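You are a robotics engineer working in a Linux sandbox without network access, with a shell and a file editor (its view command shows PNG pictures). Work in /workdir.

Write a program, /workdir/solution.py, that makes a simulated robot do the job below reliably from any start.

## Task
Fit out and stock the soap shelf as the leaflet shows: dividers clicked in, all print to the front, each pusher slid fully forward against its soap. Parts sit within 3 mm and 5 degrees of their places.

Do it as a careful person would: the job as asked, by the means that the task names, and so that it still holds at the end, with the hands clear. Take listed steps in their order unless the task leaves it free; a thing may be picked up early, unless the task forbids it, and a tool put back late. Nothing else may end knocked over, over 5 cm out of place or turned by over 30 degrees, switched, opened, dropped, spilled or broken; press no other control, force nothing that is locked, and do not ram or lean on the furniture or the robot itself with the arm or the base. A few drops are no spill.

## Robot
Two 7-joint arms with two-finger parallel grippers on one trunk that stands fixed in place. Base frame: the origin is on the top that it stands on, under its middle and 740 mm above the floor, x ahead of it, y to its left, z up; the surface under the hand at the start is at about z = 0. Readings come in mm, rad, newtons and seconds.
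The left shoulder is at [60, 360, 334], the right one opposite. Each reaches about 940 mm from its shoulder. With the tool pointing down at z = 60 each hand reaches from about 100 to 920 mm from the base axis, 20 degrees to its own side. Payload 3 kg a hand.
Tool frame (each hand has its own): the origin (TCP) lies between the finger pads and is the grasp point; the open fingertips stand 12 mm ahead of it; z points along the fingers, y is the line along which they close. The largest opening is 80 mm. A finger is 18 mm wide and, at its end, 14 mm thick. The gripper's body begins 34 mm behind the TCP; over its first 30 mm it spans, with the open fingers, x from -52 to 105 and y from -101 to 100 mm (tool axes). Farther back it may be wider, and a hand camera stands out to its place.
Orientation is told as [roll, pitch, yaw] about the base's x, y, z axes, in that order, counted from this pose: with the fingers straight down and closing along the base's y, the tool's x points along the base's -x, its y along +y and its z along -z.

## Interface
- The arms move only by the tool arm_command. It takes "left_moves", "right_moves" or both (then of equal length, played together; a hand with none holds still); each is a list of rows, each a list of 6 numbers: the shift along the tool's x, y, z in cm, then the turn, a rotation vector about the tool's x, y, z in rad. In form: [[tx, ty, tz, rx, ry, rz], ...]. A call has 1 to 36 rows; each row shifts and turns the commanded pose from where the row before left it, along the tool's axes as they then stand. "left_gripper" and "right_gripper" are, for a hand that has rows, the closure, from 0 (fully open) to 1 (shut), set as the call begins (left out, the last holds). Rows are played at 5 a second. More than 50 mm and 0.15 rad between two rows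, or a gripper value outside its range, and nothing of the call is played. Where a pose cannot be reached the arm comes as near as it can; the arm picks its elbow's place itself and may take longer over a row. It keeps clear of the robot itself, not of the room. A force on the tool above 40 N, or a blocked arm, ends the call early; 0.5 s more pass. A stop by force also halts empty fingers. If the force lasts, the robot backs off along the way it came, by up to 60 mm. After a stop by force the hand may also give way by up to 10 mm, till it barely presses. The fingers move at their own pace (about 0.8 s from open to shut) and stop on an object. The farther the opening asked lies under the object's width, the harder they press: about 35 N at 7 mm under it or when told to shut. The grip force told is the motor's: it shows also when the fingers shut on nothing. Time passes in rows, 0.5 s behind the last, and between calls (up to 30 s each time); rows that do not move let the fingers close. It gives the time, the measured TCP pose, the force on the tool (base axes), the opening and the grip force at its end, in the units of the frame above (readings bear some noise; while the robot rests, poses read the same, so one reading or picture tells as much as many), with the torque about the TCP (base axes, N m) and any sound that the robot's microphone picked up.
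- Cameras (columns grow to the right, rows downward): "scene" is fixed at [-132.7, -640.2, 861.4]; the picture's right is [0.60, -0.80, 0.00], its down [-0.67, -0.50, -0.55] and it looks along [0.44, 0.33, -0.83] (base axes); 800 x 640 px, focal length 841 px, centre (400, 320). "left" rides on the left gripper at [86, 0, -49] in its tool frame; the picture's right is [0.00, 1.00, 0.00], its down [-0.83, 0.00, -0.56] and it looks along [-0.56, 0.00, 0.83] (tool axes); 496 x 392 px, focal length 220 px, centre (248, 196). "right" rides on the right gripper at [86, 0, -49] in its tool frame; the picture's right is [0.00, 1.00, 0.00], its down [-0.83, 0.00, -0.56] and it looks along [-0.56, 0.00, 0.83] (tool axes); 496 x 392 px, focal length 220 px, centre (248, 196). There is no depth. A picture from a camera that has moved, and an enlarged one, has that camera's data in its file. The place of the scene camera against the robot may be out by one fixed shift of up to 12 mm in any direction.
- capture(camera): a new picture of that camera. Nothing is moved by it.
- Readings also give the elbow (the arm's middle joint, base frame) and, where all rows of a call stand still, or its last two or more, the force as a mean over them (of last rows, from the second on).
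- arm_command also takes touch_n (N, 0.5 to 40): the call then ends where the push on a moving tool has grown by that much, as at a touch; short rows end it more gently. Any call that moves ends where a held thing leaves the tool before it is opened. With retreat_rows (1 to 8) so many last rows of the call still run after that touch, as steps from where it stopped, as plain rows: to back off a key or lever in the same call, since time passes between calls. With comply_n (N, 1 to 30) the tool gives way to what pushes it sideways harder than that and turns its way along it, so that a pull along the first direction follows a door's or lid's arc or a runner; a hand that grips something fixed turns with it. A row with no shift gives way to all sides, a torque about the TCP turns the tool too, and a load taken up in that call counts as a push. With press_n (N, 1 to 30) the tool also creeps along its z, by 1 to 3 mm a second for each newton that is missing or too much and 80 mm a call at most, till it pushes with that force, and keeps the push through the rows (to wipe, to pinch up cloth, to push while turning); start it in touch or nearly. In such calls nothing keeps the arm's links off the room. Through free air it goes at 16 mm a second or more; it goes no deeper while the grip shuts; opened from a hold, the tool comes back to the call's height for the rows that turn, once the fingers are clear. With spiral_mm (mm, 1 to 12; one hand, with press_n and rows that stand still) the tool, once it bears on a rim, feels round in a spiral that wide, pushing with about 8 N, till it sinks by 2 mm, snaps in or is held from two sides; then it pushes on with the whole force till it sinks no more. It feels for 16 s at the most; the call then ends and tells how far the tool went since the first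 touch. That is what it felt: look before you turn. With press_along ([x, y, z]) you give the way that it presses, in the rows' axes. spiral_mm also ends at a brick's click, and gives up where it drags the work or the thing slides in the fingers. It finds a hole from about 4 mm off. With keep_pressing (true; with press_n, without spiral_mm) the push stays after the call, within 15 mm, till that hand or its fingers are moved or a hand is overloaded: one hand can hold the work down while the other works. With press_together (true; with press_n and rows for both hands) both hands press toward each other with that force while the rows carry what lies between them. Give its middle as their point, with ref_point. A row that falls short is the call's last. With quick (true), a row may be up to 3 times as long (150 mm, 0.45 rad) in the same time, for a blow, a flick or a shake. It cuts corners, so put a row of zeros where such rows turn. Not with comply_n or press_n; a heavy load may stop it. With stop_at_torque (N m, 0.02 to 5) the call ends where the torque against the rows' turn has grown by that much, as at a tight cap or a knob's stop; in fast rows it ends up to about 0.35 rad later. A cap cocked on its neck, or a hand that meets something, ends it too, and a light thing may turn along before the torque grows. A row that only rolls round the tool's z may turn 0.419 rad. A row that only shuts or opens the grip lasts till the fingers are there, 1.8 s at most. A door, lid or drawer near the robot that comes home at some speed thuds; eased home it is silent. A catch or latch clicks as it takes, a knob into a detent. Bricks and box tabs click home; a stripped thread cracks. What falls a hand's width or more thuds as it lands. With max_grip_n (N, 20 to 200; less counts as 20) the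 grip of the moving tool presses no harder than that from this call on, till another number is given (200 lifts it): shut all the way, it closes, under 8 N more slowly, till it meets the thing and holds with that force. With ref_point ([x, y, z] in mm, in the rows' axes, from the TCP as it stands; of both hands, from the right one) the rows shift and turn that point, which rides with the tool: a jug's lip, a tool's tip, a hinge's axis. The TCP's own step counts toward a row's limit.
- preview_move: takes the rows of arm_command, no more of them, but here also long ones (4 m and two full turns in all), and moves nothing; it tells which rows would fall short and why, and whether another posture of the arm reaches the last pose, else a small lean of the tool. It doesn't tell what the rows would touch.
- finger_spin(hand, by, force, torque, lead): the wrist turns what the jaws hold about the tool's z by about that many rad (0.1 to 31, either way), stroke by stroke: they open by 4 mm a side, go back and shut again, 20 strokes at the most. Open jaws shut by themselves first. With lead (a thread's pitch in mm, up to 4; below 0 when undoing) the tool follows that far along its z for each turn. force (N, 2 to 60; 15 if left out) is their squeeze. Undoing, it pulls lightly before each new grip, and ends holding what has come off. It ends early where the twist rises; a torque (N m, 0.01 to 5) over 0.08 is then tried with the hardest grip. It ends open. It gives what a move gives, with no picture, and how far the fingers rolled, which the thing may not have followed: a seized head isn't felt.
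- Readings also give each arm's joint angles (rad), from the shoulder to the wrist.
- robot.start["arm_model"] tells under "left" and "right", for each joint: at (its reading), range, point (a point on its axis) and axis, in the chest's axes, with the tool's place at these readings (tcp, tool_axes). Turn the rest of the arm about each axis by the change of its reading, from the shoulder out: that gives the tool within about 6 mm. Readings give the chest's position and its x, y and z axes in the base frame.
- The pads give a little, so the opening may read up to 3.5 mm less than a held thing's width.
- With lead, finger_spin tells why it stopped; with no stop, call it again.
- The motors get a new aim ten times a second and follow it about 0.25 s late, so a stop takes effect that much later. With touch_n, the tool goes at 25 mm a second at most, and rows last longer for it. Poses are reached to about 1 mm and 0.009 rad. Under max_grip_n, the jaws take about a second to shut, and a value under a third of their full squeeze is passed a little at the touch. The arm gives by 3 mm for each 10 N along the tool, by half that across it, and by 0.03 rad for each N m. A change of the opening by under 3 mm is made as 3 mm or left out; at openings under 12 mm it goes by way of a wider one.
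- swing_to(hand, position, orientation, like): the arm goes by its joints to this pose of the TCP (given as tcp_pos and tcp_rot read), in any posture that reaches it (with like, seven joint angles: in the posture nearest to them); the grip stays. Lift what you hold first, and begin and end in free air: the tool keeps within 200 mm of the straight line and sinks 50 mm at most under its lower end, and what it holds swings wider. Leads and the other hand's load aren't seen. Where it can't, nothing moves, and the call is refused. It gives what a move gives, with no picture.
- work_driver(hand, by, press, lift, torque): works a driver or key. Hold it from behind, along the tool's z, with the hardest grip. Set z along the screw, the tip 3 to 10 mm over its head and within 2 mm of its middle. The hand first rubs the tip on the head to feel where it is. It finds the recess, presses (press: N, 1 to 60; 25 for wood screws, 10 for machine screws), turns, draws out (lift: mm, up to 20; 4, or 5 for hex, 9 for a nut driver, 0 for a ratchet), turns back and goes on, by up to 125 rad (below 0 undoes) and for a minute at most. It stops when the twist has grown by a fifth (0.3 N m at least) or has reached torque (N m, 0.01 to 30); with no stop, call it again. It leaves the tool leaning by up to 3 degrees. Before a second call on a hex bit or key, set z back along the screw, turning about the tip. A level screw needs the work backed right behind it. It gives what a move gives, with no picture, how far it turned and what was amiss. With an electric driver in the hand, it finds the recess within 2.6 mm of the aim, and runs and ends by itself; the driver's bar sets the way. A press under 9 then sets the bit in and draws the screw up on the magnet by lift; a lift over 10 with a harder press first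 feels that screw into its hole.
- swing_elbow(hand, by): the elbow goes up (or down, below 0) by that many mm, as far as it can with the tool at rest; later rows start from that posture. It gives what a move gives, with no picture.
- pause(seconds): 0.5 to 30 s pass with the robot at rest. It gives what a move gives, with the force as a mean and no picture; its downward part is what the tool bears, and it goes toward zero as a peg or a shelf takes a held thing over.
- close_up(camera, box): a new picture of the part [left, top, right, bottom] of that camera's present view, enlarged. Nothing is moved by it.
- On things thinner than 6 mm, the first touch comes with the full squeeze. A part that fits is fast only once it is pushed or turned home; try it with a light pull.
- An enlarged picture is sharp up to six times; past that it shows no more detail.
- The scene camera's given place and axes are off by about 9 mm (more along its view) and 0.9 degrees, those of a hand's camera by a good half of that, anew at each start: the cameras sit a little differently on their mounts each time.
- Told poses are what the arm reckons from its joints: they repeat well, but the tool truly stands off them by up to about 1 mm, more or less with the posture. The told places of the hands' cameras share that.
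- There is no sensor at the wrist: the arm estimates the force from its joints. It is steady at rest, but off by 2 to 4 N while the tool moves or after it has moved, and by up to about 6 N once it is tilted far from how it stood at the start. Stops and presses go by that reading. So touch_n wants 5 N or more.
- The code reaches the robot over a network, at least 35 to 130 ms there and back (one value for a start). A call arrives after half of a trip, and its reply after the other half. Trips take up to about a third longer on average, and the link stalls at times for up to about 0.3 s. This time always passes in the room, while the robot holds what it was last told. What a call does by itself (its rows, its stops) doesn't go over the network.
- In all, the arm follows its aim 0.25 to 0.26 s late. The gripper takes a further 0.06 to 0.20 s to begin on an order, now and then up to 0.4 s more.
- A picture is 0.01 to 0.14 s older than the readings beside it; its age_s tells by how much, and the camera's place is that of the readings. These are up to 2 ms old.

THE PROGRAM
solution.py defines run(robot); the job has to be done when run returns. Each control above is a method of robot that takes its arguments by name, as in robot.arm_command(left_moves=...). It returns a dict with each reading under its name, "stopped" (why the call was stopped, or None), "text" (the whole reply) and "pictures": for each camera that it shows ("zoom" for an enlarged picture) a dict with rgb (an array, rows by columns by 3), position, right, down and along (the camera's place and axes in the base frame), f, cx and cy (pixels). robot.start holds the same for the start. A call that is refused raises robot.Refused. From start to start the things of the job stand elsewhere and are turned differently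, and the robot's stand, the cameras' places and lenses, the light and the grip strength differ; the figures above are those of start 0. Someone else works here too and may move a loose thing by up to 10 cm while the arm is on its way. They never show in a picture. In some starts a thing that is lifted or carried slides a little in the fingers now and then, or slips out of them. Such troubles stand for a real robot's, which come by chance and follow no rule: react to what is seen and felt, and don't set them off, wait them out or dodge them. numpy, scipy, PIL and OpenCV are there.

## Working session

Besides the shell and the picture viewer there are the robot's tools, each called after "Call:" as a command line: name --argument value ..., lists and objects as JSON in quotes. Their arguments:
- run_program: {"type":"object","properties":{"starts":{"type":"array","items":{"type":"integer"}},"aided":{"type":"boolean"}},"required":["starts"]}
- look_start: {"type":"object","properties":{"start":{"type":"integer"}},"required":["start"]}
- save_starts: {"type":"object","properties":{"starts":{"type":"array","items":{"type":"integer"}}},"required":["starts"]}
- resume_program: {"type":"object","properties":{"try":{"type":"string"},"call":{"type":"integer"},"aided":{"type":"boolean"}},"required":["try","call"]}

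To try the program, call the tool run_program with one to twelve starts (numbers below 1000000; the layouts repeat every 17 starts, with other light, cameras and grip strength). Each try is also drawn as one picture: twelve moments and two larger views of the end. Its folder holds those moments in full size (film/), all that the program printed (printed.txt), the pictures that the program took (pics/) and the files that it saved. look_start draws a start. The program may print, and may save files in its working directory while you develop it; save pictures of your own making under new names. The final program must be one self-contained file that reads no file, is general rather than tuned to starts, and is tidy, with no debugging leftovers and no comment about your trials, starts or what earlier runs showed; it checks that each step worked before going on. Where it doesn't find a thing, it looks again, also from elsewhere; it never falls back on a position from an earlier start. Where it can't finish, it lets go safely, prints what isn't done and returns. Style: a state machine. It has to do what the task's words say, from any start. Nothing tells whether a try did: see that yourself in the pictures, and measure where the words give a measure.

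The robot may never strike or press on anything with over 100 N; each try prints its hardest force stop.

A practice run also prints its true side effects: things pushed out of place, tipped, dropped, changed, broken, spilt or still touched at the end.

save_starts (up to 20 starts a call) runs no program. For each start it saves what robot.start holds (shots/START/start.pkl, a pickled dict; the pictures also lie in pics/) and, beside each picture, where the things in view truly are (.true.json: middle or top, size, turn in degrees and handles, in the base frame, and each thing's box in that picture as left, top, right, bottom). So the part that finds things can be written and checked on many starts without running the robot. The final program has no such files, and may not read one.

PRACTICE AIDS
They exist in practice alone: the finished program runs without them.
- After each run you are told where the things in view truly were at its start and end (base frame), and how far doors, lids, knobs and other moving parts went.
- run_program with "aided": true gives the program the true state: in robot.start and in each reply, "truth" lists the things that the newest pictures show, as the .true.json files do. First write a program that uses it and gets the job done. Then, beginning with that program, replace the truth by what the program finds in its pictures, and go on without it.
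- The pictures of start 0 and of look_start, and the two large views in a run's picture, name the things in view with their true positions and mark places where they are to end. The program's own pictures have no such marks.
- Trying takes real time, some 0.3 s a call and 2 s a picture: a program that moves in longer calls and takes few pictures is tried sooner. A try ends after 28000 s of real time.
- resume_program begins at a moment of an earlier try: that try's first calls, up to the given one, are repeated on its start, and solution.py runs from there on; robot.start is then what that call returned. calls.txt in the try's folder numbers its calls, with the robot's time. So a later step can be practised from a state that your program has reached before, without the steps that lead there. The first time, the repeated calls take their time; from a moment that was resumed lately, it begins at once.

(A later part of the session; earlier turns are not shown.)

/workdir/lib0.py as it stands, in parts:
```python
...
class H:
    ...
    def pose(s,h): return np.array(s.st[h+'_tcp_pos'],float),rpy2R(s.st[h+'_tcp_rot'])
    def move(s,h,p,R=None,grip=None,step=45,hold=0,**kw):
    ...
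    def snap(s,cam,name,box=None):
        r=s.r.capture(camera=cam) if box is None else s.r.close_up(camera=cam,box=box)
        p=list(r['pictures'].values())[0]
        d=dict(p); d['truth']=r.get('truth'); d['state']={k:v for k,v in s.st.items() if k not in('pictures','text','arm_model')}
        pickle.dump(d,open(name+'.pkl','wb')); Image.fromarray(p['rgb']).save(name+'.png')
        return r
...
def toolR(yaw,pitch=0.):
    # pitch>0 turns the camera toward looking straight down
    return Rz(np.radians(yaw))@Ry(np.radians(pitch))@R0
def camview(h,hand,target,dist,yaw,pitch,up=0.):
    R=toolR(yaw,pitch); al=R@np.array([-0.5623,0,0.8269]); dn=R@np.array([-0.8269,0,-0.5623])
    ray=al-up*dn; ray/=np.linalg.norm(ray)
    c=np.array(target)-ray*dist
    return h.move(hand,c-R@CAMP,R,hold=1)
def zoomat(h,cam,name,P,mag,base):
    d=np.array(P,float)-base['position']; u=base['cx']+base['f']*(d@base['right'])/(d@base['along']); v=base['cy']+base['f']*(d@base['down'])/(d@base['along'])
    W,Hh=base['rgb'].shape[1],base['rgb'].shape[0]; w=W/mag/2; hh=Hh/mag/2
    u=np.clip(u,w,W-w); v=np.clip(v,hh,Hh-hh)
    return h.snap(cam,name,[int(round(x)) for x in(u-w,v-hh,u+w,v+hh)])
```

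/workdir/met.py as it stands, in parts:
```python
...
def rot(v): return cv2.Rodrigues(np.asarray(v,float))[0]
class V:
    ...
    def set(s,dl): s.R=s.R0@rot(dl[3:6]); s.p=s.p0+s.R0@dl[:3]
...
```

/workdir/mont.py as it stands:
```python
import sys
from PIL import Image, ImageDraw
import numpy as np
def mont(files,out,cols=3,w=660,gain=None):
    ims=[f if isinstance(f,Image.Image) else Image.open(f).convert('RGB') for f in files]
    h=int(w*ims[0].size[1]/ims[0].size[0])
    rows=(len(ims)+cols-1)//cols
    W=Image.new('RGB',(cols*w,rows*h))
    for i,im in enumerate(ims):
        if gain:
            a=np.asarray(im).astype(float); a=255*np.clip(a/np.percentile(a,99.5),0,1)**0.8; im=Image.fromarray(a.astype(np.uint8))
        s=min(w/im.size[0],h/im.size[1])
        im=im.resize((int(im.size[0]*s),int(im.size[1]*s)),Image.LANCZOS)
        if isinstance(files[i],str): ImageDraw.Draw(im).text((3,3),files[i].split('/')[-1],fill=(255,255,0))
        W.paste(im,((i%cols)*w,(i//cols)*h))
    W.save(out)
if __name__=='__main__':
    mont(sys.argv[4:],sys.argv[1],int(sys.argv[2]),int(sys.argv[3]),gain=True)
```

View /workdir/v/a.png

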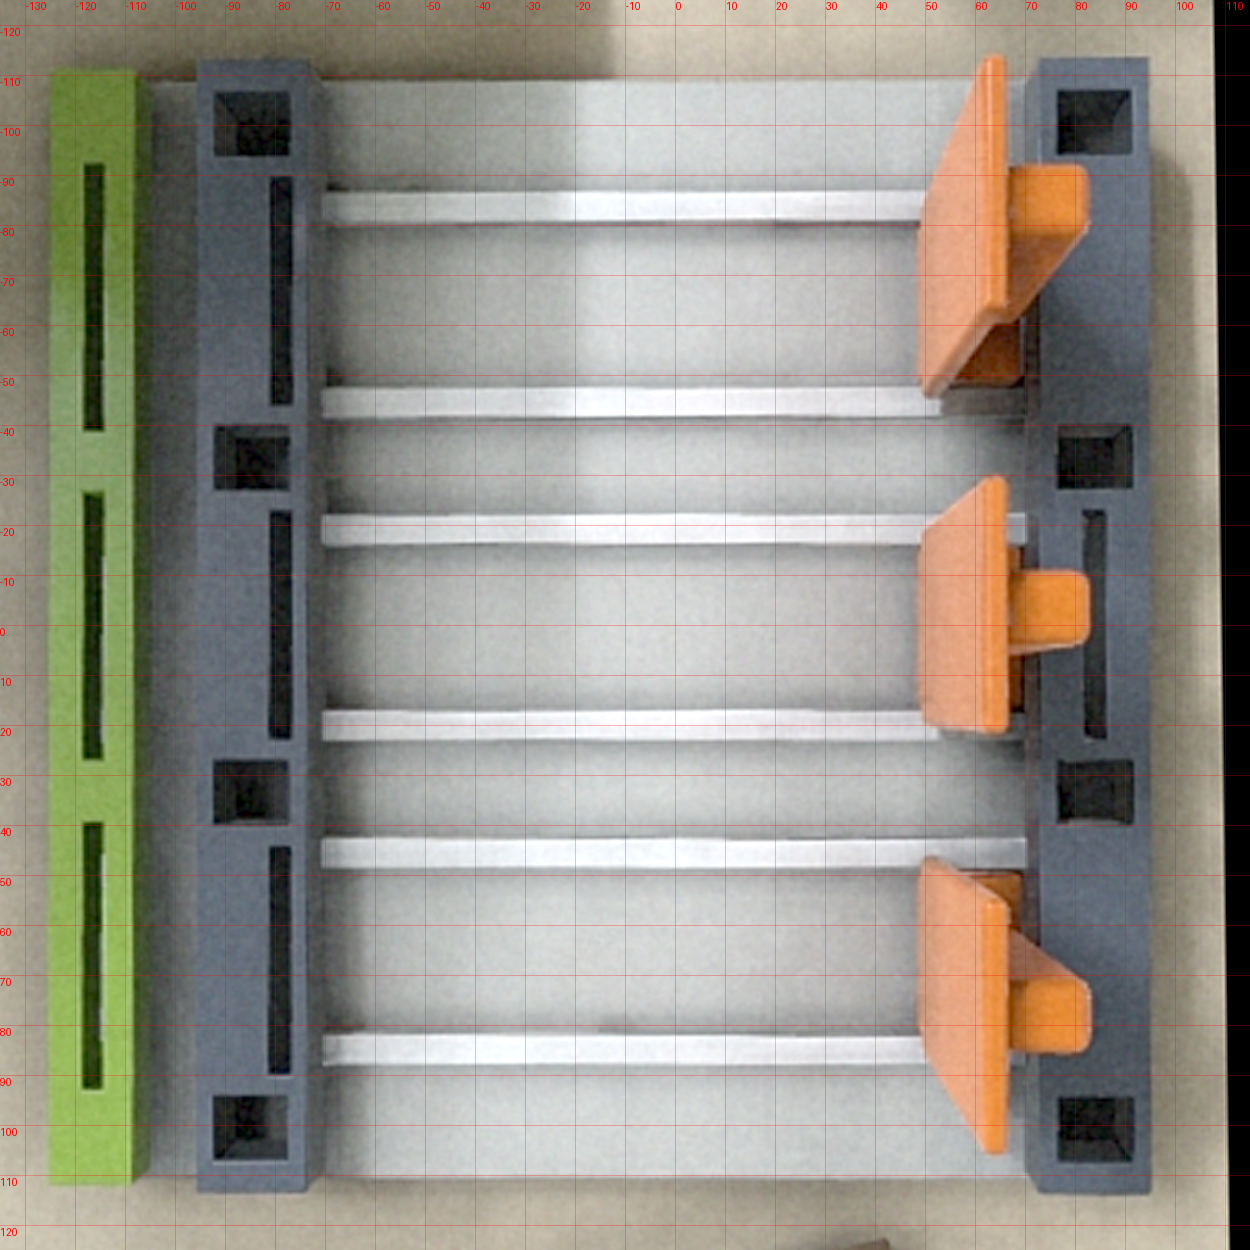

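```bash
cd /workdir; cat >> met.py <<'EOF'
def rect(x0,x1,y0,y1,z):
    c=[(x0,y0,z),(x1,y0,z),(x1,y1,z),(x0,y1,z)]; return [(c[i],c[(i+1)%4]) for i in range(4)]
def hidden(P,eye,boxes,eps=0.35):
    d=eye-P; d=np.where(abs(d)<1e-9,1e-9,d); out=np.zeros(len(P),bool)
    for b in boxes:
        lo=np.array(b[0::2])+eps; hi=np.array(b[1::2])-eps
        t0=(lo-P)/d; t1=(hi-P)/d
        a=np.minimum(t0,t1).max(1); c=np.maximum(t0,t1).min(1)
        out|=(c>np.maximum(a,0))&(a<1)
    return out
def search(v,uv,n,rng,sig=None):
    t=np.c_[-n[:,1],n[:,0]]; s=np.arange(-rng-1,rng+1.01,0.5)
    pr=0
    for k in(-1.5,0,1.5):
        q=(uv[:,None]+k*t[:,None]+s[None,:,None]*n[:,None]).astype(np.float32)
        pr=pr+cv2.remap(v.img,q[...,0],q[...,1],cv2.INTER_LINEAR,borderMode=cv2.BORDER_REPLICATE)/3
    g=np.linalg.norm(pr[:,2:]-pr[:,:-2],axis=2); s=s[1:-1]
    w=g*np.exp(-0.5*(s/(sig or rng*0.8))**2); pk=(g[:,1:-1]>=g[:,2:])&(g[:,1:-1]>=g[:,:-2])
    i=np.argmax(w[:,1:-1]*pk,1)+1; r=np.arange(len(i)); a,b,c=g[r,i-1],g[r,i],g[r,i+1]
    off=s[i]+0.5*np.clip(0.5*(a-c)/np.minimum(a-2*b+c,-1e-6),-1,1)
    return off,b*pk[r,i-1]
def fit(views,model,x0,free,prior,rngs,step=3.,thr=0.25,setv=None,verbose=True,mask=None):
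    """model(x)->(segments world Nx2x3, hidden(P,eye)); x dict"""
    x=dict(x0)
    def setviews(x):
        for v in views:
            v.set(np.array([x.get(v.cam+'c%d'%i,0)+x.get(v.name[:2]+'v%d'%i,0) for i in range(6)])); v.f=v.d['f']*(1+x.get('fs',0))
    def proj(v,P,x):
        q=(P-v.p)@v.R; m=q[:,:2]/q[:,2:]; m=m*(1+x.get('k1',0)*(m**2).sum(1,keepdims=True)); return m*v.f+v.c
    for rng in rngs:
        setviews(x); S,hid=model(x); L=np.linalg.norm(S[:,1]-S[:,0],axis=1)
        idx=np.concatenate([[i]*max(1,int((l-1.5)/step)) for i,l in enumerate(L)]).astype(int)
        ts=np.concatenate([(0.75+(np.arange(k)+.5)/k*(l-1.5))/l for l in L for k in[max(1,int((l-1.5)/step))]])
        pts=lambda S:S[idx,0]+(S[idx,1]-S[idx,0])*ts[:,None]
        P=pts(S); D=(S[idx,1]-S[idx,0])/L[idx,None]; obs=[]
        for v in views:
            uv=proj(v,P,x); d=proj(v,P+D*0.1,x)-uv; n=np.c_[-d[:,1],d[:,0]]/np.linalg.norm(d,axis=1,keepdims=True)
            H,W=v.rgb.shape[:2]; ok=(uv[:,0]>4)&(uv[:,0]<W-5)&(uv[:,1]>4)&(uv[:,1]<H-5)&~hid(P,v.p)&((P-v.p)@v.R[:,2]>20)
            m=(uv-v.c)/v.f
            if v.cam!='scene' and mask is None: ok&=m[:,1]<0.32
            k=np.flatnonzero(ok)
            if len(k)==0: obs.append((k,np.zeros((0,2)),np.zeros((0,2)))); continue
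            sc=v.f/np.median((P[k]-v.p)@v.R[:,2])
            off,g=search(v,uv[k],n[k],max(2,np.ceil(rng*sc))); good=g>thr
            k=k[good]; obs.append((k,uv[k]+n[k]*off[good,None],n[k]))
        def res(x):
            setviews(x); P=pts(model(x)[0])
            return np.concatenate([((proj(v,P[k],x)-q)*n).sum(1) for v,(k,q,n) in zip(views,obs)])
        for it in range(3):
            r=res(x); J=np.zeros((len(r),len(free)))
            for j,f in enumerate(free):
                y=dict(x); y[f]=x.get(f,0)+1e-5; J[:,j]=(res(y)-r)/1e-5
            s=max(0.25,1.48*np.median(abs(r))); w=1/(1+(r/(2*s))**2)**2/s**2/4
            pw=np.array([1/prior.get(f,(0,1e3))[1]**2 for f in free]); pr=np.array([x.get(f,0)-prior.get(f,(x.get(f,0),0))[0] for f in free])
            A=J.T@(J*w[:,None])+np.diag(pw); dx=-np.linalg.solve(A,J.T@(w*r)+pw*pr)
            for f,d in zip(free,dx): x[f]=x.get(f,0)+d
        r=res(x)
        if verbose: print('rng',rng,'n',len(r),'med',np.round(np.median(abs(r)),3))
    sd=np.sqrt(np.diag(np.linalg.inv(A)))
    setviews(x)
    for v,o in zip(views,obs): v.obs=o
    return x,dict(zip(free,sd))
def draw(v,S,hid=None,up=2):
    a=v.rgb.astype(float); a=255*np.clip(a/np.percentile(a,99.5),0,1)**0.7
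    im=Image.fromarray(a.astype(np.uint8)).resize((a.shape[1]*up,a.shape[0]*up),Image.BICUBIC); d=ImageDraw.Draw(im)
    for A,B in S:
        n=max(2,int(np.linalg.norm(B-A)/1.0)); P=A+(B-A)*np.linspace(0,1,n)[:,None]
        if hid: P=P[~hid(P,v.p)]
        for u in (v.proj(P)+.5)*up: d.point(tuple(u-.5),fill=(255,0,0))
    return im
EOF
cat > m2.py <<'EOF'
from met import *
from mont import mont
R='runs/004_start13/'
vs=[V(R+f's{k}_{j}.pkl') for k in range(5) for j in'w0123']
a=np.load('v/x0.npy')
x0={**{'rightc%d'%i:a[i] for i in range(6)},'X':a[6],'Y':a[7],'A':a[8]}
dims=dict(hx=84.3,pitch=67.2,zr=25.4,hl=15,hw=13,w=113.5,f0=-95.5,f1=-73.5,r0=73,r1=94.7,sx=-78.8,sl=45.6,sw=4.3,g0=-127.3,g1=-111,zg=19.4,gx=-118.7,gl=54,gw=4.2,qx=84,ql=46,qw=4.6,zl=13,ly=20.2,lw=6,zp=10,
 px=52,pt=4,pw=21.5,pz=80,bx=68,bw=6)
x0.update(dims)
def model(x):
    class p: pass
    p.__dict__; g=lambda k:x[k]
    S=rect(g('f0'),g('f1'),-g('w'),g('w'),g('zr'))+rect(g('r0'),g('r1'),-g('w'),g('w'),g('zr'))+rect(g('g0'),g('g1'),-g('w'),g('w'),g('zg'))
    B=[(g('f0'),g('f1'),-g('w'),g('w'),0,g('zr')),(g('r0'),g('r1'),-g('w'),g('w'),0,g('zr')),(g('g0'),g('g1'),-g('w'),g('w'),0,g('zg'))]
    for k in range(4):
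        y=(k-1.5)*g('pitch')
        for s in(-1,1): S+=rect(s*g('hx')-g('hl')/2,s*g('hx')+g('hl')/2,y-g('hw')/2,y+g('hw')/2,g('zr'))
    S+=rect(g('qx')-g('qw')/2,g('qx')+g('qw')/2,-g('ql')/2,g('ql')/2,g('zr'))
    for k in range(3):
        y=(k-1)*g('pitch')
        S+=rect(g('sx')-g('sw')/2,g('sx')+g('sw')/2,y-g('sl')/2,y+g('sl')/2,g('zr'))
        S+=rect(g('gx')-g('gw')/2,g('gx')+g('gw')/2,y-g('gl')/2,y+g('gl')/2,g('zg'))
        for s in(-1,1):
            for t in(-1,1): S+=[((-65,y+s*g('ly')+t*g('lw')/2,g('zl')),(45,y+s*g('ly')+t*g('lw')/2,g('zl')))]
        B+=[(47,57,y-24,y+24,10,82),(50,72,y-8,y+8,10,80),(50,72,y-18,y+18,10,20)]
    Q=rot([0,0,x['A']]); o=np.array([x['X'],x['Y'],0])
    return np.array(S,float)@Q.T+o, lambda P,e:hidden((P-o)@Q,(e-o)@Q,B)
if __name__=='__main__':
    free=['X','Y','A']+['rightc%d'%i for i in range(6)]+[k for k in dims if k not in('zp','px','pt','pw','pz','bx','bw')]
    prior={'rightc%d'%i:(0,5 if i<3 else .01) for i in range(6)}
    x,sd=fit(vs,model,x0,free,prior,[2,1.5,1,.7])
    print({k:round(x[k],4) for k in free})
    for k in range(5):
        for i in range(6): free.append(f's{k}v{i}'); prior[free[-1]]=(0,.3 if i<3 else .001)
    x,sd=fit(vs,model,x,free,prior,[1,.7,.5])
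    print({k:float(round(x[k],4)) for k in free})
    x2,sd=fit(vs,model,x,free+['k1','fs'],prior,[.7,.5])
    print({k:(float(round(x2[k],4)),float(round(sd[k],4))) for k in free+['k1','fs']})
    x,sd=fit(vs,model,x,free,prior,[.5])
    pickle.dump(x,open('v/x1.pkl','wb'))
    S,hid=model(x)
    mont([draw(vs[i],S,hid) for i in(1,3,11,17)],'v/a.png',2,992)
EOF
time python3 m2.py
```

```text
rng 2 n 11074 med 0.207
rng 1.5 n 11142 med 0.175
rng 1 n 11122 med 0.169
rng 0.7 n 11119 med 0.168
{'X': np.float64(349.4454), 'Y': np.float64(49.8809), 'A': np.float64(-0.0004), 'rightc0': np.float64(0.2179), 'rightc1': np.float64(0.866), 'rightc2': np.float64(5.9436), 'rightc3': np.float64(-0.002), 'rightc4': np.float64(0.0036), 'rightc5': np.float64(-0.0071), 'hx': np.float64(83.2351), 'pitch': np.float64(66.1268), 'zr': np.float64(27.1413), 'hl': np.float64(14.9297), 'hw': np.float64(12.8258), 'w': np.float64(112.0852), 'f0': np.float64(-94.0929), 'f1': np.float64(-72.3431), 'r0': np.float64(72.3247), 'r1': np.float64(94.0288), 'sx': np.float64(-77.4222), 'sl': np.float64(45.2481), 'sw': np.float64(4.4683), 'g0': np.float64(-125.1452), 'g1': np.float64(-108.3217), 'zg': np.float64(22.9632), 'gx': np.float64(-116.2937), 'gl': np.float64(53.7315), 'gw': np.float64(4.1458), 'qx': np.float64(83.2189), 'ql': np.float64(45.287), 'qw': np.float64(4.4715), 'zl': np.float64(17.0691), 'ly': np.float64(20.0393), 'lw': np.float64(5.8616)}
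rng 1 n 11122 med 0.148
rng 0.7 n 11227 med 0.143
rng 0.5 n 11222 med 0.144
{'X': 349.7479, 'Y': 50.145, 'A': -0.0009, 'rightc0': 0.3452, 'rightc1': 1.2933, 'rightc2': 1.9302, 'rightc3': -0.0021, 'rightc4': 0.0033, 'rightc5': -0.0068, 'hx': 84.3908, 'pitch': 67.0298, 'zr': 27.3875, 'hl': 15.1445, 'hw': 13.0298, 'w': 113.5827, 'f0': -95.3993, 'f1': -73.334, 'r0': 73.3076, 'r1': 95.3457, 'sx': -78.4956, 'sl': 45.8734, 'sw': 4.528, 'g0': -126.8539, 'g1': -109.8107, 'zg': 23.2533, 'gx': -117.8857, 'gl': 54.4455, 'gw': 4.1979, 'qx': 84.4009, 'ql': 45.9004, 'qw': 4.5098, 'zl': 17.2191, 'ly': 20.3138, 'lw': 5.9287, 's0v0': -0.1177, 's0v1': 0.0898, 's0v2': -0.2297, 's0v3': 0.0004, 's0v4': 0.0004, 's0v5': -0.0001, 's1v0': -0.0218, 's1v1': -0.0123, 's1v2': 0.0216, 's1v3': -0.0001, 's1v4': 0.0005, 's1v5': 0.0001, 's2v0': -0.0767, 's2v1': 0.0721, 's2v2': 0.0513, 's2v3': -0.0001, 's2v4': 0.0001, 's2v5': 0.0002, 's3v0': 0.0383, 's3v1': 0.0752, 's3v2': -0.1004, 's3v3': 0.0003, 's3v4': -0.0003, 's3v5': -0.0001, 's4v0': 0.1792, 's4v1': -0.22, 's4v2': 0.2641, 's4v3': -0.0005, 's4v4': -0.0006, 's4v5': -0.0001}
rng 0.7 n 11224 med 0.144
rng 0.5 n 11219 med 0.145
{'X': (349.6862, 0.3107), 'Y': (50.1387, 0.2291), 'A': (-0.0009, 0.0016), 'rightc0': (0.3509, 0.2451), 'rightc1': (1.1889, 0.4405), 'rightc2': (2.0649, 3.0818), 'rightc3': (-0.0023, 0.0005), 'rightc4': (0.0033, 0.0008), 'rightc5': (-0.0068, 0.0015), 'hx': (84.2555, 0.9074), 'pitch': (66.9236, 0.7204), 'zr': (27.405, 0.6495), 'hl': (15.1211, 0.1648), 'hw': (13.0108, 0.142), 'w': (113.4039, 1.2208), 'f0': (-95.2474, 1.0257), 'f1': (-73.2151, 0.7887), 'r0': (73.1871, 0.7883), 'r1': (95.1872, 1.0254), 'sx': (-78.369, 0.8441), 'sl': (45.8012, 0.4963), 'sw': (4.522, 0.0516), 'g0': (-126.6579, 1.3637), 'g1': (-109.639, 1.1805), 'zg': (23.26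, 0.6529), 'gx': (-117.7021, 1.2673), 'gl': (54.3619, 0.5879), 'gw': (4.193, 0.0467), 'qx': (84.2575, 0.9077), 'ql': (45.8119, 0.511), 'qw': (4.5032, 0.0624), 'zl': (17.2542, 0.6577), 'ly': (20.2813, 0.2184), 'lw': (5.9193, 0.0641), 's0v0': (-0.1082, 0.2204), 's0v1': (0.0988, 0.2734), 's0v2': (-0.2296, 0.1816), 's0v3': (0.0005, 0.0006), 's0v4': (0.0004, 0.0007), 's0v5': (-0.0001, 0.0005), 's1v0': (-0.0364, 0.1914), 's1v1': (0.0019, 0.2012), 's1v2': (0.0208, 0.1856), 's1v3': (-0.0001, 0.0005), 's1v4': (0.0005, 0.0006), 's1v5': (0.0001, 0.0005), 's2v0': (-0.0584, 0.2414), 's2v1': (0.0792, 0.2347), 's2v2': (0.0644, 0.2002), 's2v3': (-0.0002, 0.0005), 's2v4': (0.0, 0.0006), 's2v5': (0.0002, 0.0005), 's3v0': (0.0436, 0.2417), 's3v1': (0.0577, 0.2343), 's3v2': (-0.1009, 0.1807), 's3v3': (0.0003, 0.0005), 's3v4': (-0.0004, 0.0006), 's3v5': (-0.0002, 0.0005), 's4v0': (0.1606, 0.1809), 's4v1': (-0.2333, 0.1908), 's4v2': (0.2528, 0.1897), 's4v3': (-0.0006, 0.0005), 's4v4': (-0.0005, 0.0005), 's4v5': (-0.0001, 0.0005), 'k1': (-0.0001, 0.0006), 'fs': (0.0011, 0.0006)}
rng 0.5 n 11221 med 0.143
real	0m4.596s
user	0m6.992s
sys	0m0.124s
```

View /workdir/v/a.png

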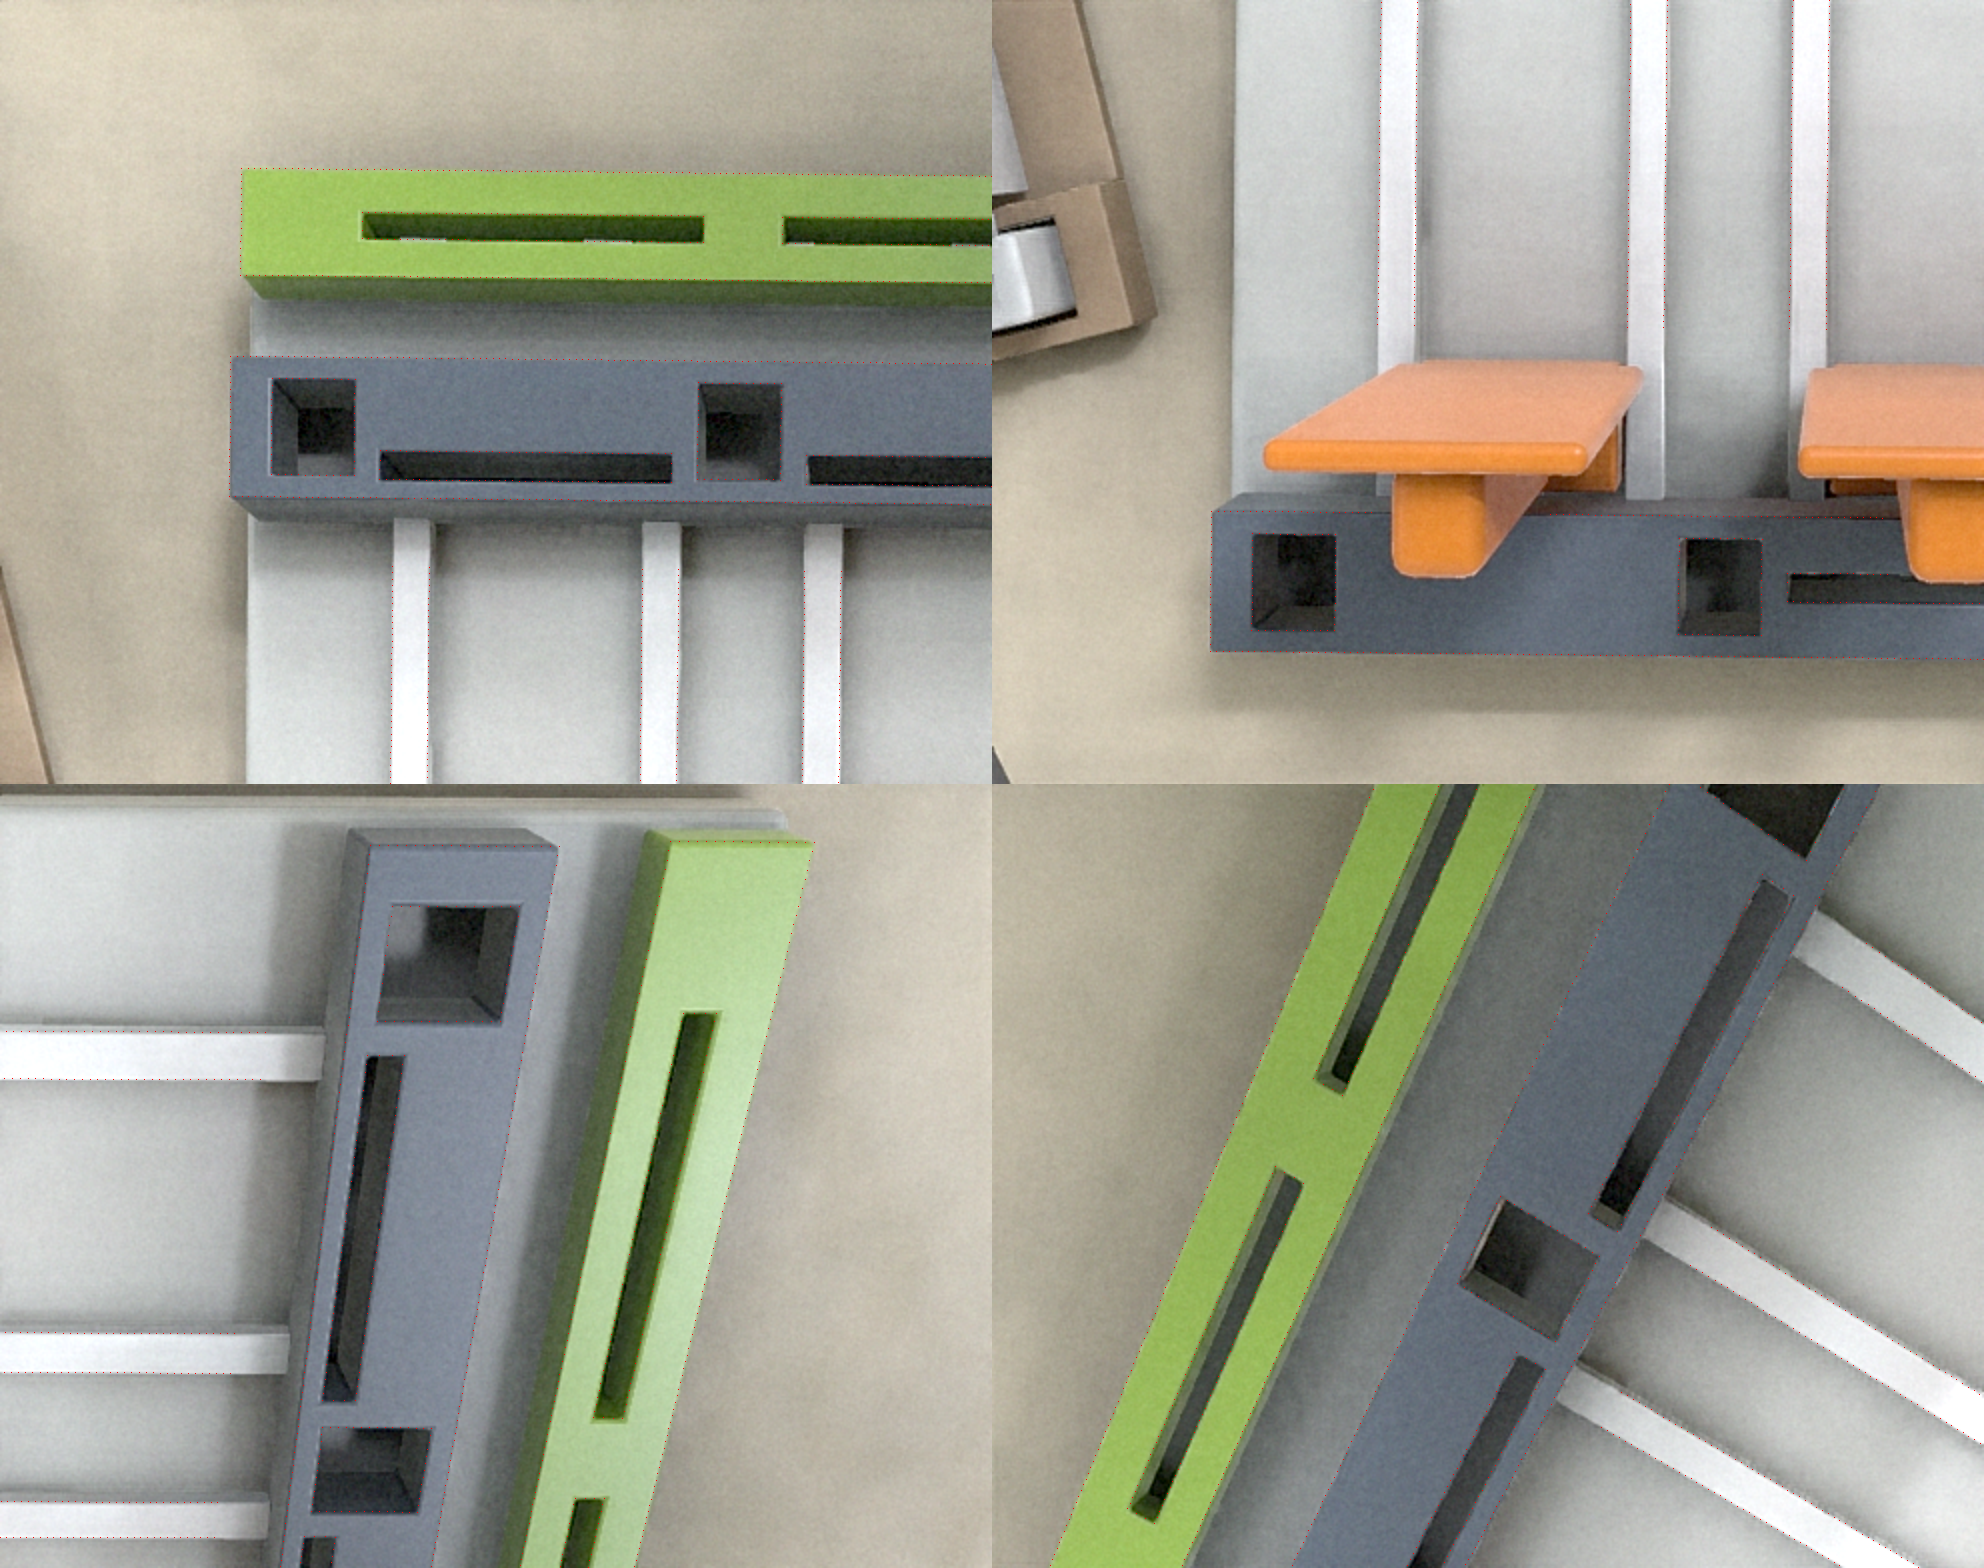

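```bash
cd /workdir; cat lib0.py > solution.py; cat >> solution.py <<'EOF'
def run(robot):
    h=H(robot)
    h.move('left',[350,400,380])
    h.move('right',[450,-150,300])
    def err(T,R):
        p,Rm=h.pose('right'); return np.round(p-T,1),np.round(Rot.from_matrix(Rm@R.T).as_rotvec(),3)
    R=toolR(0)
    for T in ([350,30,150],[300,-170,120],[420,-300,140]):
        T=np.array(T,float)
        h.move('right',T,R)
        for i in range(2):
            h.st=robot.arm_command(right_moves=[[0]*6]*2); print(' zero',*err(T,R))
        for i in range(4):
            p,Rm=h.pose('right')
            row=list(Rm.T@(T-p)/10)+list(Rot.from_matrix(Rm.T@R).as_rotvec())
            h.st=robot.arm_command(right_moves=[[float(a) for a in row]]); print(' corr',*err(T,R),h.st['right_ft_force'],h.st['time_s'])
    for d in [0.02]*6+[-0.02]*6:
        h.st=robot.arm_command(right_moves=[[d,0,0,0,0,0]]); print(' x',d,*err(T,R))
    for d in [0.02]*6+[-0.02]*6:
        h.st=robot.arm_command(right_moves=[[0,d,0,0,0,0]]); print(' y',d,*err(T,R))
    for rows in ([[26,4,10,0,0,0]],[[10,0,0,0,0,0],[0,0,0,0,0,3.],[0,0,0,0,0,1.]],[[5,0,0,0,0,0],[0,0,0,0,0,-1.5]],[[32,36,0,0,0,0]]):
        r=robot.preview_move(right_moves=rows); print({k:v for k,v in r.items() if k not in('truth',)})
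    k=0
    S=np.array([345,-345,25.])
    h.move('right',[400,-345,250],toolR(9))
    for yaw,pitch,dist,S in [(9,0,200,[285,-355,25]),(9,-10,200,[404,-335,30]),(99,10,220,[345,-345,25]),(60,0,220,[345,-345,25]),(9,34,260,[345,-345,25])]:
        S=np.array(S,float)
        r=camview(h,'right',S,dist,yaw,pitch,0.1)
        if r['stopped'] or 'short' in r['text']: print(r['text'])
        b=h.snap('right',f's{k}')['pictures']['right']
        zoomat(h,'right',f's{k}_w',S,2,b)
        for j,(dx,dy) in enumerate([(-60,-10),(60,10)] if k>1 else [(0,0)]):
            zoomat(h,'right',f's{k}_{j}',S+[dx,dy,0],4.,b)
        k+=1
    h.move('right',[400,-345,300],toolR(9))
    S=np.array([583,295,82.])
    for yaw,pitch,dist in [(16,-15,300),(-50,0,330),(60,0,330)]:
        r=camview(h,'left',S,dist,yaw,pitch,0.1)
        b=h.snap('left',f's{k}')['pictures']['left']
        zoomat(h,'left',f's{k}_w',S,2,b)
        zoomat(h,'left',f's{k}_0',S+[0,0,-60],4,b)
        k+=1
    h.move('left',[400,300,350],toolR(0,34))
    h.snap('left','top')
EOF
```

```text
(no output)
```

Call:
run_program --starts '[13]'

```text
start 13: the program ran to its end; ended at 75 s after 90 calls; force stops 0; side effects: none; picture: runs/005_start13/film.png
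truly, at the start (base frame, mm): front stop middle [364.0, -342.0, 27.0], turned -81.0 degrees; rose soap ticket middle [285.0, -355.0, 21.0], turned -81.0 degrees; rose soap box middle [56.0, 208.0, 44.0], turned -166.0 degrees; rose soap box middle [269.0, 407.0, 44.0], turned -32.0 degrees; front stop middle [404.0, -335.0, 27.0], turned -81.0 degrees; lemon soap ticket middle [325.0, -348.0, 21.0], turned -81.0 degrees; lemon soap box middle [388.0, 246.0, 44.0], turned -172.0 degrees; lemon soap box middle [241.0, 312.0, 44.0], turned 116.0 degrees; front stop middle [443.0, -328.0, 27.0], turned -81.0 degrees; ocean soap ticket middle [246.0, -361.0, 21.0], turned -81.0 degrees; ocean soap box middle [164.0, 219.0, 44.0], turned 73.0 degrees; ocean soap box middle [431.0, 468.0, 44.0], turned -39.0 degrees; offer sign middle [583.0, 295.0, 82.0], turned -74.0 degrees; divider middle [307.0, -119.0, 30.0], turned -75.0 degrees; divider middle [316.0, -154.0, 30.0], turned -75.0 degrees; divider middle [326.0, -189.0, 30.0], turned -75.0 degrees
truly, at the end (base frame, mm): front stop middle [364.0, -342.0, 27.0], turned -81.0 degrees; rose soap ticket middle [285.0, -355.0, 21.0], turned -81.0 degrees; rose soap box middle [56.0, 208.0, 44.0], turned -166.0 degrees; rose soap box middle [269.0, 407.0, 44.0], turned -32.0 degrees; front stop middle [404.0, -335.0, 27.0], turned -81.0 degrees; lemon soap ticket middle [325.0, -348.0, 21.0], turned -81.0 degrees; lemon soap box middle [388.0, 246.0, 44.0], turned -172.0 degrees; lemon soap box middle [241.0, 312.0, 44.0], turned 116.0 degrees; front stop middle [443.0, -328.0, 27.0], turned -81.0 degrees; ocean soap ticket middle [246.0, -361.0, 21.0], turned -81.0 degrees; ocean soap box middle [164.0, 219.0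, 44.0], turned 73.0 degrees; ocean soap box middle [431.0, 468.0, 44.0], turned -39.0 degrees; offer sign middle [583.0, 295.0, 82.0], turned -74.0 degrees; divider middle [307.0, -119.0, 30.0], turned -75.0 degrees; divider middle [316.0, -154.0, 30.0], turned -75.0 degrees; divider middle [326.0, -189.0, 30.0], turned -75.0 degrees
er_width: 80.1
right_finger_force: 0.0
right_joint angles: [0.855, -1.143, -1.096, 3.035, -1.063, 1.194, 0.602]
right_elbow: [-63.1, -613.2, 500.0]
right hand out of reach, approached as far as the arm can: row 3 (row 3: the arm would meet the robot's body; short by 20.0 mm and 0.0 rad)
right joints allow a turn about the tool's z of: [1.396, 0.0]
chest position: [-0.0, -0.2, 333.9]
chest axes: [[1.0, 0.0002, 0.0], [-0.0002, 1.0, 0.0], [0.0, 0.0, 1.0]]
move right [ 373.1 -339.9  153.2] -> [ 322.1 -352.2  188.6] rot err [-0.034  0.169 -0.003] None F [-1.2, 1.7, -0.2] w 80.1 t 49.7
time_s: 49.7
left_tcp_pos: [349.6, 399.5, 379.4]
left_tcp_rot: [0.0, 0.0, -0.002]
left_ft_force: [0.3, 0.5, -0.8]
left_wrist_torque: [-0.01, 0.03, -0.04]
left_gripper_width: 80.1
left_finger_force: 0.1
left_joint angles: [-0.016, -0.874, -0.094, 2.688, -0.075, 1.325, -0.061]
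left_elbow: [-130.0, 364.9, 600.1]
right_tcp_pos: [322.1, -352.2, 188.6]
right_tcp_rot: [-0.007, -0.002, 0.155]
right_ft_force: [-1.2, 1.7, -0.2]
right_wrist_torque: [-0.13, -0.1, 0.0]
right_gripper_width: 80.1
right_finger_force: 0.1
right_joint angles: [0.855, -1.141, -1.094, 3.035, -1.063, 1.196, 0.6]
right_elbow: [-63.1, -613.2, 500.0]
right hand out of reach, approached as far as the arm can: row 1 (row 1: the arm would meet the robot's body; short by 32.0 mm and 0.087 rad)
right joints allow a turn about the tool's z of: [1.396, 0.0]
chest position: [-0.0, -0.1, 333.9]
chest axes: [[1.0, 0.0, 0.0], [0.0, 1.0, 0.0], [0.0, 0.0, 1.0]]
move right [ 344.  -338.7  170.4] -> [ 344.6 -339.2  170.2] rot err [0.    0.007 0.002] None F [-0.4, 0.9, 0.3] w 80.1 t 53.6
move right [ 335.5 -361.4  169.3] -> [ 335.6 -360.6  169.3] rot err [0.005 0.001 0.002] None F [-0.5, 2.7, 1.3] w 80.1 t 56.4
move right [ 412.9 -334.2  195.1] -> [ 412.7 -334.5  195.2] rot err [-0.004 -0.004 -0.002] None F [0.3, 0.7, 1.0] w 80.1 t 59.7
move right [ 400. -345.  300.] -> [ 399.2 -346.   300.1] rot err [-0.006 -0.005 -0.003] None F [0.0, 1.8, -0.3] w 80.1 t 62.2
move left [476.5 264.5 274.5] -> [476.  264.2 274.9] rot err [ 0.003  0.001 -0.   ] None F [0.9, 0.0, -0.1] w 80.1 t 64.0
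move left [537.  349.8 323. ] -> [538.1 350.6 322.4] rot err [-0.     0.004 -0.   ] None F [1.2, 1.4, -1.8] w 80.1 t 67.2
move left [547.3 233.1 323. ] -> [546.8 233.1 323.3] rot err [-0.003 -0.006  0.002] None F [1.8, -1.3, -0.6] w 80.1 t 71.5
move left [400. 300. 350.] -> [399.6 300.  350.1] rot err [-0.003 -0.001  0.004] None F [2.1, 1.1, 0.4] w 80.1 t 74.5
```

```bash
cd /workdir; cat runs/005_start13/printed.txt | cut -c1-900
```

```text
move left [350. 400. 380.] -> [349.8 399.4 379.5] rot err [-0.    -0.002  0.   ] None F [1.0, -0.1, -0.4] w 80.1 t 1.9
move right [ 450. -150.  300.] -> [ 449.8 -150.1  299.9] rot err [ 0.    -0.002 -0.002] None F [-0.4, 2.2, 0.2] w 80.1 t 3.7
move right [350.  30. 150.] -> [349.4  30.5 150. ] rot err [-0.002  0.     0.   ] None F [-0.5, 1.5, 1.7] w 80.1 t 5.7
 zero [-0.3  0.2  0.2] [0. 0. 0.]
 zero [-0.3  0.2  0.1] [0. 0. 0.]
 corr [-0.3  0.2  0.1] [0. 0. 0.] [-0.5, 1.6, 1.6] 8.5
 corr [ 0.6 -0.2  0.2] [0. 0. 0.] [-1.1, 1.8, 1.2] 9.3
 corr [0.2 0.  0.2] [0. 0. 0.] [-1.3, 1.9, 1.1] 10.1
 corr [0.2 0.1 0.2] [0. 0. 0.] [-1.3, 1.8, 1.1] 10.9
move right [ 300. -170.  120.] -> [ 299.8 -170.4  120.5] rot err [ 0.005 -0.002  0.002] None F [-0.2, 2.1, 0.4] w 80.1 t 12.5
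 zero [-0.2  0.  -0.4] [0. 0. 0.]
 zero [-0.1  0.  -0.4] [0. 0. 0.]
 corr [-0.2  0.   0.7] [0. 0. 0.] [-0.3, 1.6, 0.2] 15.4
 corr [-0.1  0.  -0.6] [0. 0. 0.] [-0.1, 1.4, 0.4] 16.2
 corr [-0.1  0.  -0.5] [0. 0. 0.] [-0.1, 1.5, 0.5] 17.0
 corr [-0.3  0.   0.6] [0. 0. 0.] [-0.4, 1.6, 0.2] 17.8
move right [ 420. -300.  140.] -> [ 420.7 -300.6  140. ] rot err [0.002 0.002 0.002] None F [-1.2, 1.8, 0.3] w 80.1 t 19.3
 zero [ 0.6 -0.5  0.1] [0. 0. 0.]
 zero [ 0.6 -0.5  0.1] [0. 0. 0.]
 corr [0.4 0.6 0. ] [0. 0. 0.] [-1.1, 1.5, 0.2] 22.1
 corr [-0.3 -0.1 -0.2] [0. 0. 0.] [-0.7, 1.1, 0.3] 22.9
 corr [-0.2  0.1 -0.3] [0. 0. 0.] [-0.7, 0.9, 0.1] 23.8
 corr [-0.2  0.1 -0.3] [0. 0. 0.] [-1.0, 1.0, 0.2] 24.6
 x 0.02 [-0.2  0.1 -0.3] [0. 0. 0.]
 x 0.02 [-0.2  0.1 -0.3] [0. 0. 0.]
 x 0.02 [-0.2  0.1 -0.3] [0. 0. 0.]
 x 0.02 [-0.2  0.1 -0.3] [0. 0. 0.]
 x 0.02 [-0.2  0.1 -0.3] [0. 0. 0.]
 x 0.02 [-1.2 -0.1  0.2] [0. 0. 0.]
 x -0.02 [-1.1 -0.2  0.3] [0. 0. 0.]
 x -0.02 [-1.1 -0.2  0.3] [0. 0. 0.]
 x -0.02 [-0.4  0.   0.4] [0. 0. 0.]
 x -0.02 [-0.4  0.1  0.5] [0. 0. 0.]
 x -0.02 [-0.4  0.1  0.4] [0. 0. 0.]
 x -0.02 [-0.4  0.1  0.4] [0. 0. 0.]
 y 0.02 [-0.4  0.1  0.4] [0. 0. 0.]
 y 0.02 [-0.4  0.1  0.4] [0. 0. 0.]
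 y 0.02 [-0.4  0.1  0.4] [0. 0. 0.]
 y 0.02 [0.4 0.9 0.3] [0. 0. 0.]
 y 0.02 [0.4 0.8 0.4] [0. 0. 0.]
 y 0.02 [0.4 0.8 0.4] [0. 0. 0.]
 y -0.02 [0.4 0.8 0.4] [0. 0. 0.]
 y -0.02 [0.4 0.8 0.4] [0. 0. 0.]
 y -0.02 [0.4 0.8 0.4] [0. 0. 0.]
 y -0.02 [0.4 0.8 0.4] [0. 0. 0.]
 y -0.02 [0.4 0.8 0.4] [0. 0. 0.]
 y -0.02 [ 0.5 -0.2  0.4] [0. 0. 0.]
{'stopped': None, 'text': 'right hand would fall short: row 1 (row 1: joint 4 at its end (1 is at the shoulder); short by 153.0 mm and 0.0 rad; no clear posture reaches the last pose from here)', 'right hand would fall short': 'row 1 (row 1: joint 4 at its end (1 is at the shoulder); short by 153.0 mm and 0.0 rad; no clear posture reaches the last pose from here)', 'pictures': {}}
{'stopped': None, 'text': 'right hand would fall short: row 2, 3 (row 2: joint 4, 7 at its end (1 is at the shoulder); short by 0.0 mm and 0.297 rad; another posture of the arm reaches the last pose)', 'right hand would fall short': 'row 2, 3 (row 2: joint 4, 7 at its end (1 is at the shoulder); short by 0.0 mm and 0.297 rad; another posture of the arm reaches the last pose)', 'pictures': {}}
{'stopped': None, 'text': 'every row is in reach', 'every row is in reach': '', 'pictures': {}}
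{'stopped': None, 'text': 'every row is in reach', 'every row is in reach': '', 'pictures': {}}
move right [ 400. -345.  250.] -> [ 399.6 -345.1  249.9] rot err [ 0.004  0.003 -0.   ] None F [0.2, 1.1, 0.2] w 80.1 t 45.6
move right [ 275.7 -356.5  151.8] -> [ 322.2 -352.   188.6] rot err [-0.006 -0.004 -0.002] None F [-1.3, 1.7, -0.5] w 80.1 t 48.3
time_s: 48.3
left_tcp_pos: [349.6, 399.4, 379.4]
left_tcp_rot: [0.0, 0.0, -0.002]
left_ft_force: [0.4, 0.4, -0.8]
left_wrist_torque: [-0.01, 0.02, -0.04]
left_gripper_width: 80.1
left_finger_force: 0.2
left_joint angles: [-0.016, -0.873, -0.094, 2.688, -0.075, 1.325, -0.061]
left_elbow: [-130.0, 364.9, 600.1]
right_tcp_pos: [322.2, -352.0, 188.6]
right_tcp_rot: [-0.007, -0.003, 0.155]
right_ft_force: [-1.3, 1.7, -0.5]
right_wrist_torque: [-0.15, -0.12, 0.03]
right_gripper_width: 80.1
right_finger_force: 0.0
right_joint angles: [0.855, -1.143, -1.096, 3.035, -1.063, 1.194, 0.602]
right_elbow: [-63.1, -613.2, 500.0]
right hand out of reach, approached as far as the arm can: row 3 (row 3: the arm would meet the robot's body; short by 20.0 mm and 0.0 rad)
right joints allow a turn about the tool's z of: [1.396, 0.0]
chest position: [-0.0, -0.2, 333.9]
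chest axes: [[1.0, 0.0002, 0.0], [-0.0002, 1.0, 0.0], [0.0, 0.0, 1.0]]
move right [ 373.1 -339.9  153.2] -> [ 322.1 -352.2  188.6] rot err [-0.034  0.169 -0.003] None F [-1.2, 1.7, -0.2] w 80.1 t 49.7
time_s: 49.7
left_tcp_pos: [349.6, 399.5, 379.4]
left_tcp_rot: [0.0, 0.0, -0.002]
left_ft_force: [0.3, 0.5, -0.8]
left_wrist_torque: [-0.01, 0.03, -0.04]
left_gripper_width: 80.1
left_finger_force: 0.1
left_joint angles: [-0.016, -0.874, -0.094, 2.688, -0.075, 1.325, -0.061]
left_elbow: [-130.0, 364.9, 600.1]
right_tcp_pos: [322.1, -352.2, 188.6]
right_tcp_rot: [-0.007, -0.002, 0.155]
right_ft_force: [-1.2, 1.7, -0.2]
right_wrist_torque: [-0.13, -0.1, 0.0]
right_gripper_width: 80.1
right_finger_force: 0.1
right_joint angles: [0.855, -1.141, -1.094, 3.035, -1.063, 1.196, 0.6]
right_elbow: [-63.1, -613.2, 500.0]
right hand out of reach, approached as far as the arm can: row 1 (row 1: the arm would meet the robot's body; short by 32.0 mm and 0.087 rad)
right joints allow a turn about the tool's z of: [1.396, 0.0]
chest position: [-0.0, -0.1, 333.9]
chest axes: [[1.0, 0.0, 0.0], [0.0, 1.0, 0.0], [0.0, 0.0, 1.0]]
move right [ 344.  -338.7  170.4] -> [ 344.6 -339.2  170.2] rot err [0.    0.007 0.002] None F [-0.4, 0.9, 0.3] w 80.1 t 53.6
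move right [ 335.5 -361.4  169.3] -> [ 335.6 -360.6  169.3] rot err [0.005 0.001 0.002] None F [-0.5, 2.7, 1.3] w 80.1 t 56.4
move right [ 412.9 -334.2  195.1] -> [ 412.7 -334.5  195.2] rot err [-0.004 -0.004 -0.002] None F [0.3, 0.7, 1.0] w 80.1 t 59.7
move right [ 400. -345.  300.] -> [ 399.2 -346.   300.1] rot err [-0.006 -0.005 -0.003] None F [0.0, 1.8, -0.3] w 80.1 t 62.2
move left [476.5 264.5 274.5] -> [476.  264.2 274.9] rot err [ 0.003  0.001 -0.   ] None F [0.9, 0.0, -0.1] w 80.1 t 64.0
move left [537.  349.8 323. ] -> [538.1 350.6 322.4] rot err [-0.     0.004 -0.   ] None F [1.2, 1.4, -1.8] w 80.1 t 67.2
move left [547.3 233.1 323. ] -> [546.8 233.1 323.3] rot err [-0.003 -0.006  0.002] None F [1.8, -1.3, -0.6] w 80.1 t 71.5
move left [400. 300. 350.] -> [399.6 300.  350.1] rot err [-0.003 -0.001  0.004] None F [2.1, 1.1, 0.4] w 80.1 t 74.5
```

```bash
cd /workdir; R=runs/005_start13; python3 mont.py v/a.png 4 496 $R/s0_0.png $R/s1_0.png $R/s2_w.png $R/s2_0.png $R/s2_1.png $R/s3_w.png $R/s4_w.png $R/s5_w.png $R/s5_0.png $R/s6_w.png $R/s7_w.png $R/top.png
```

```text
(no output)
```

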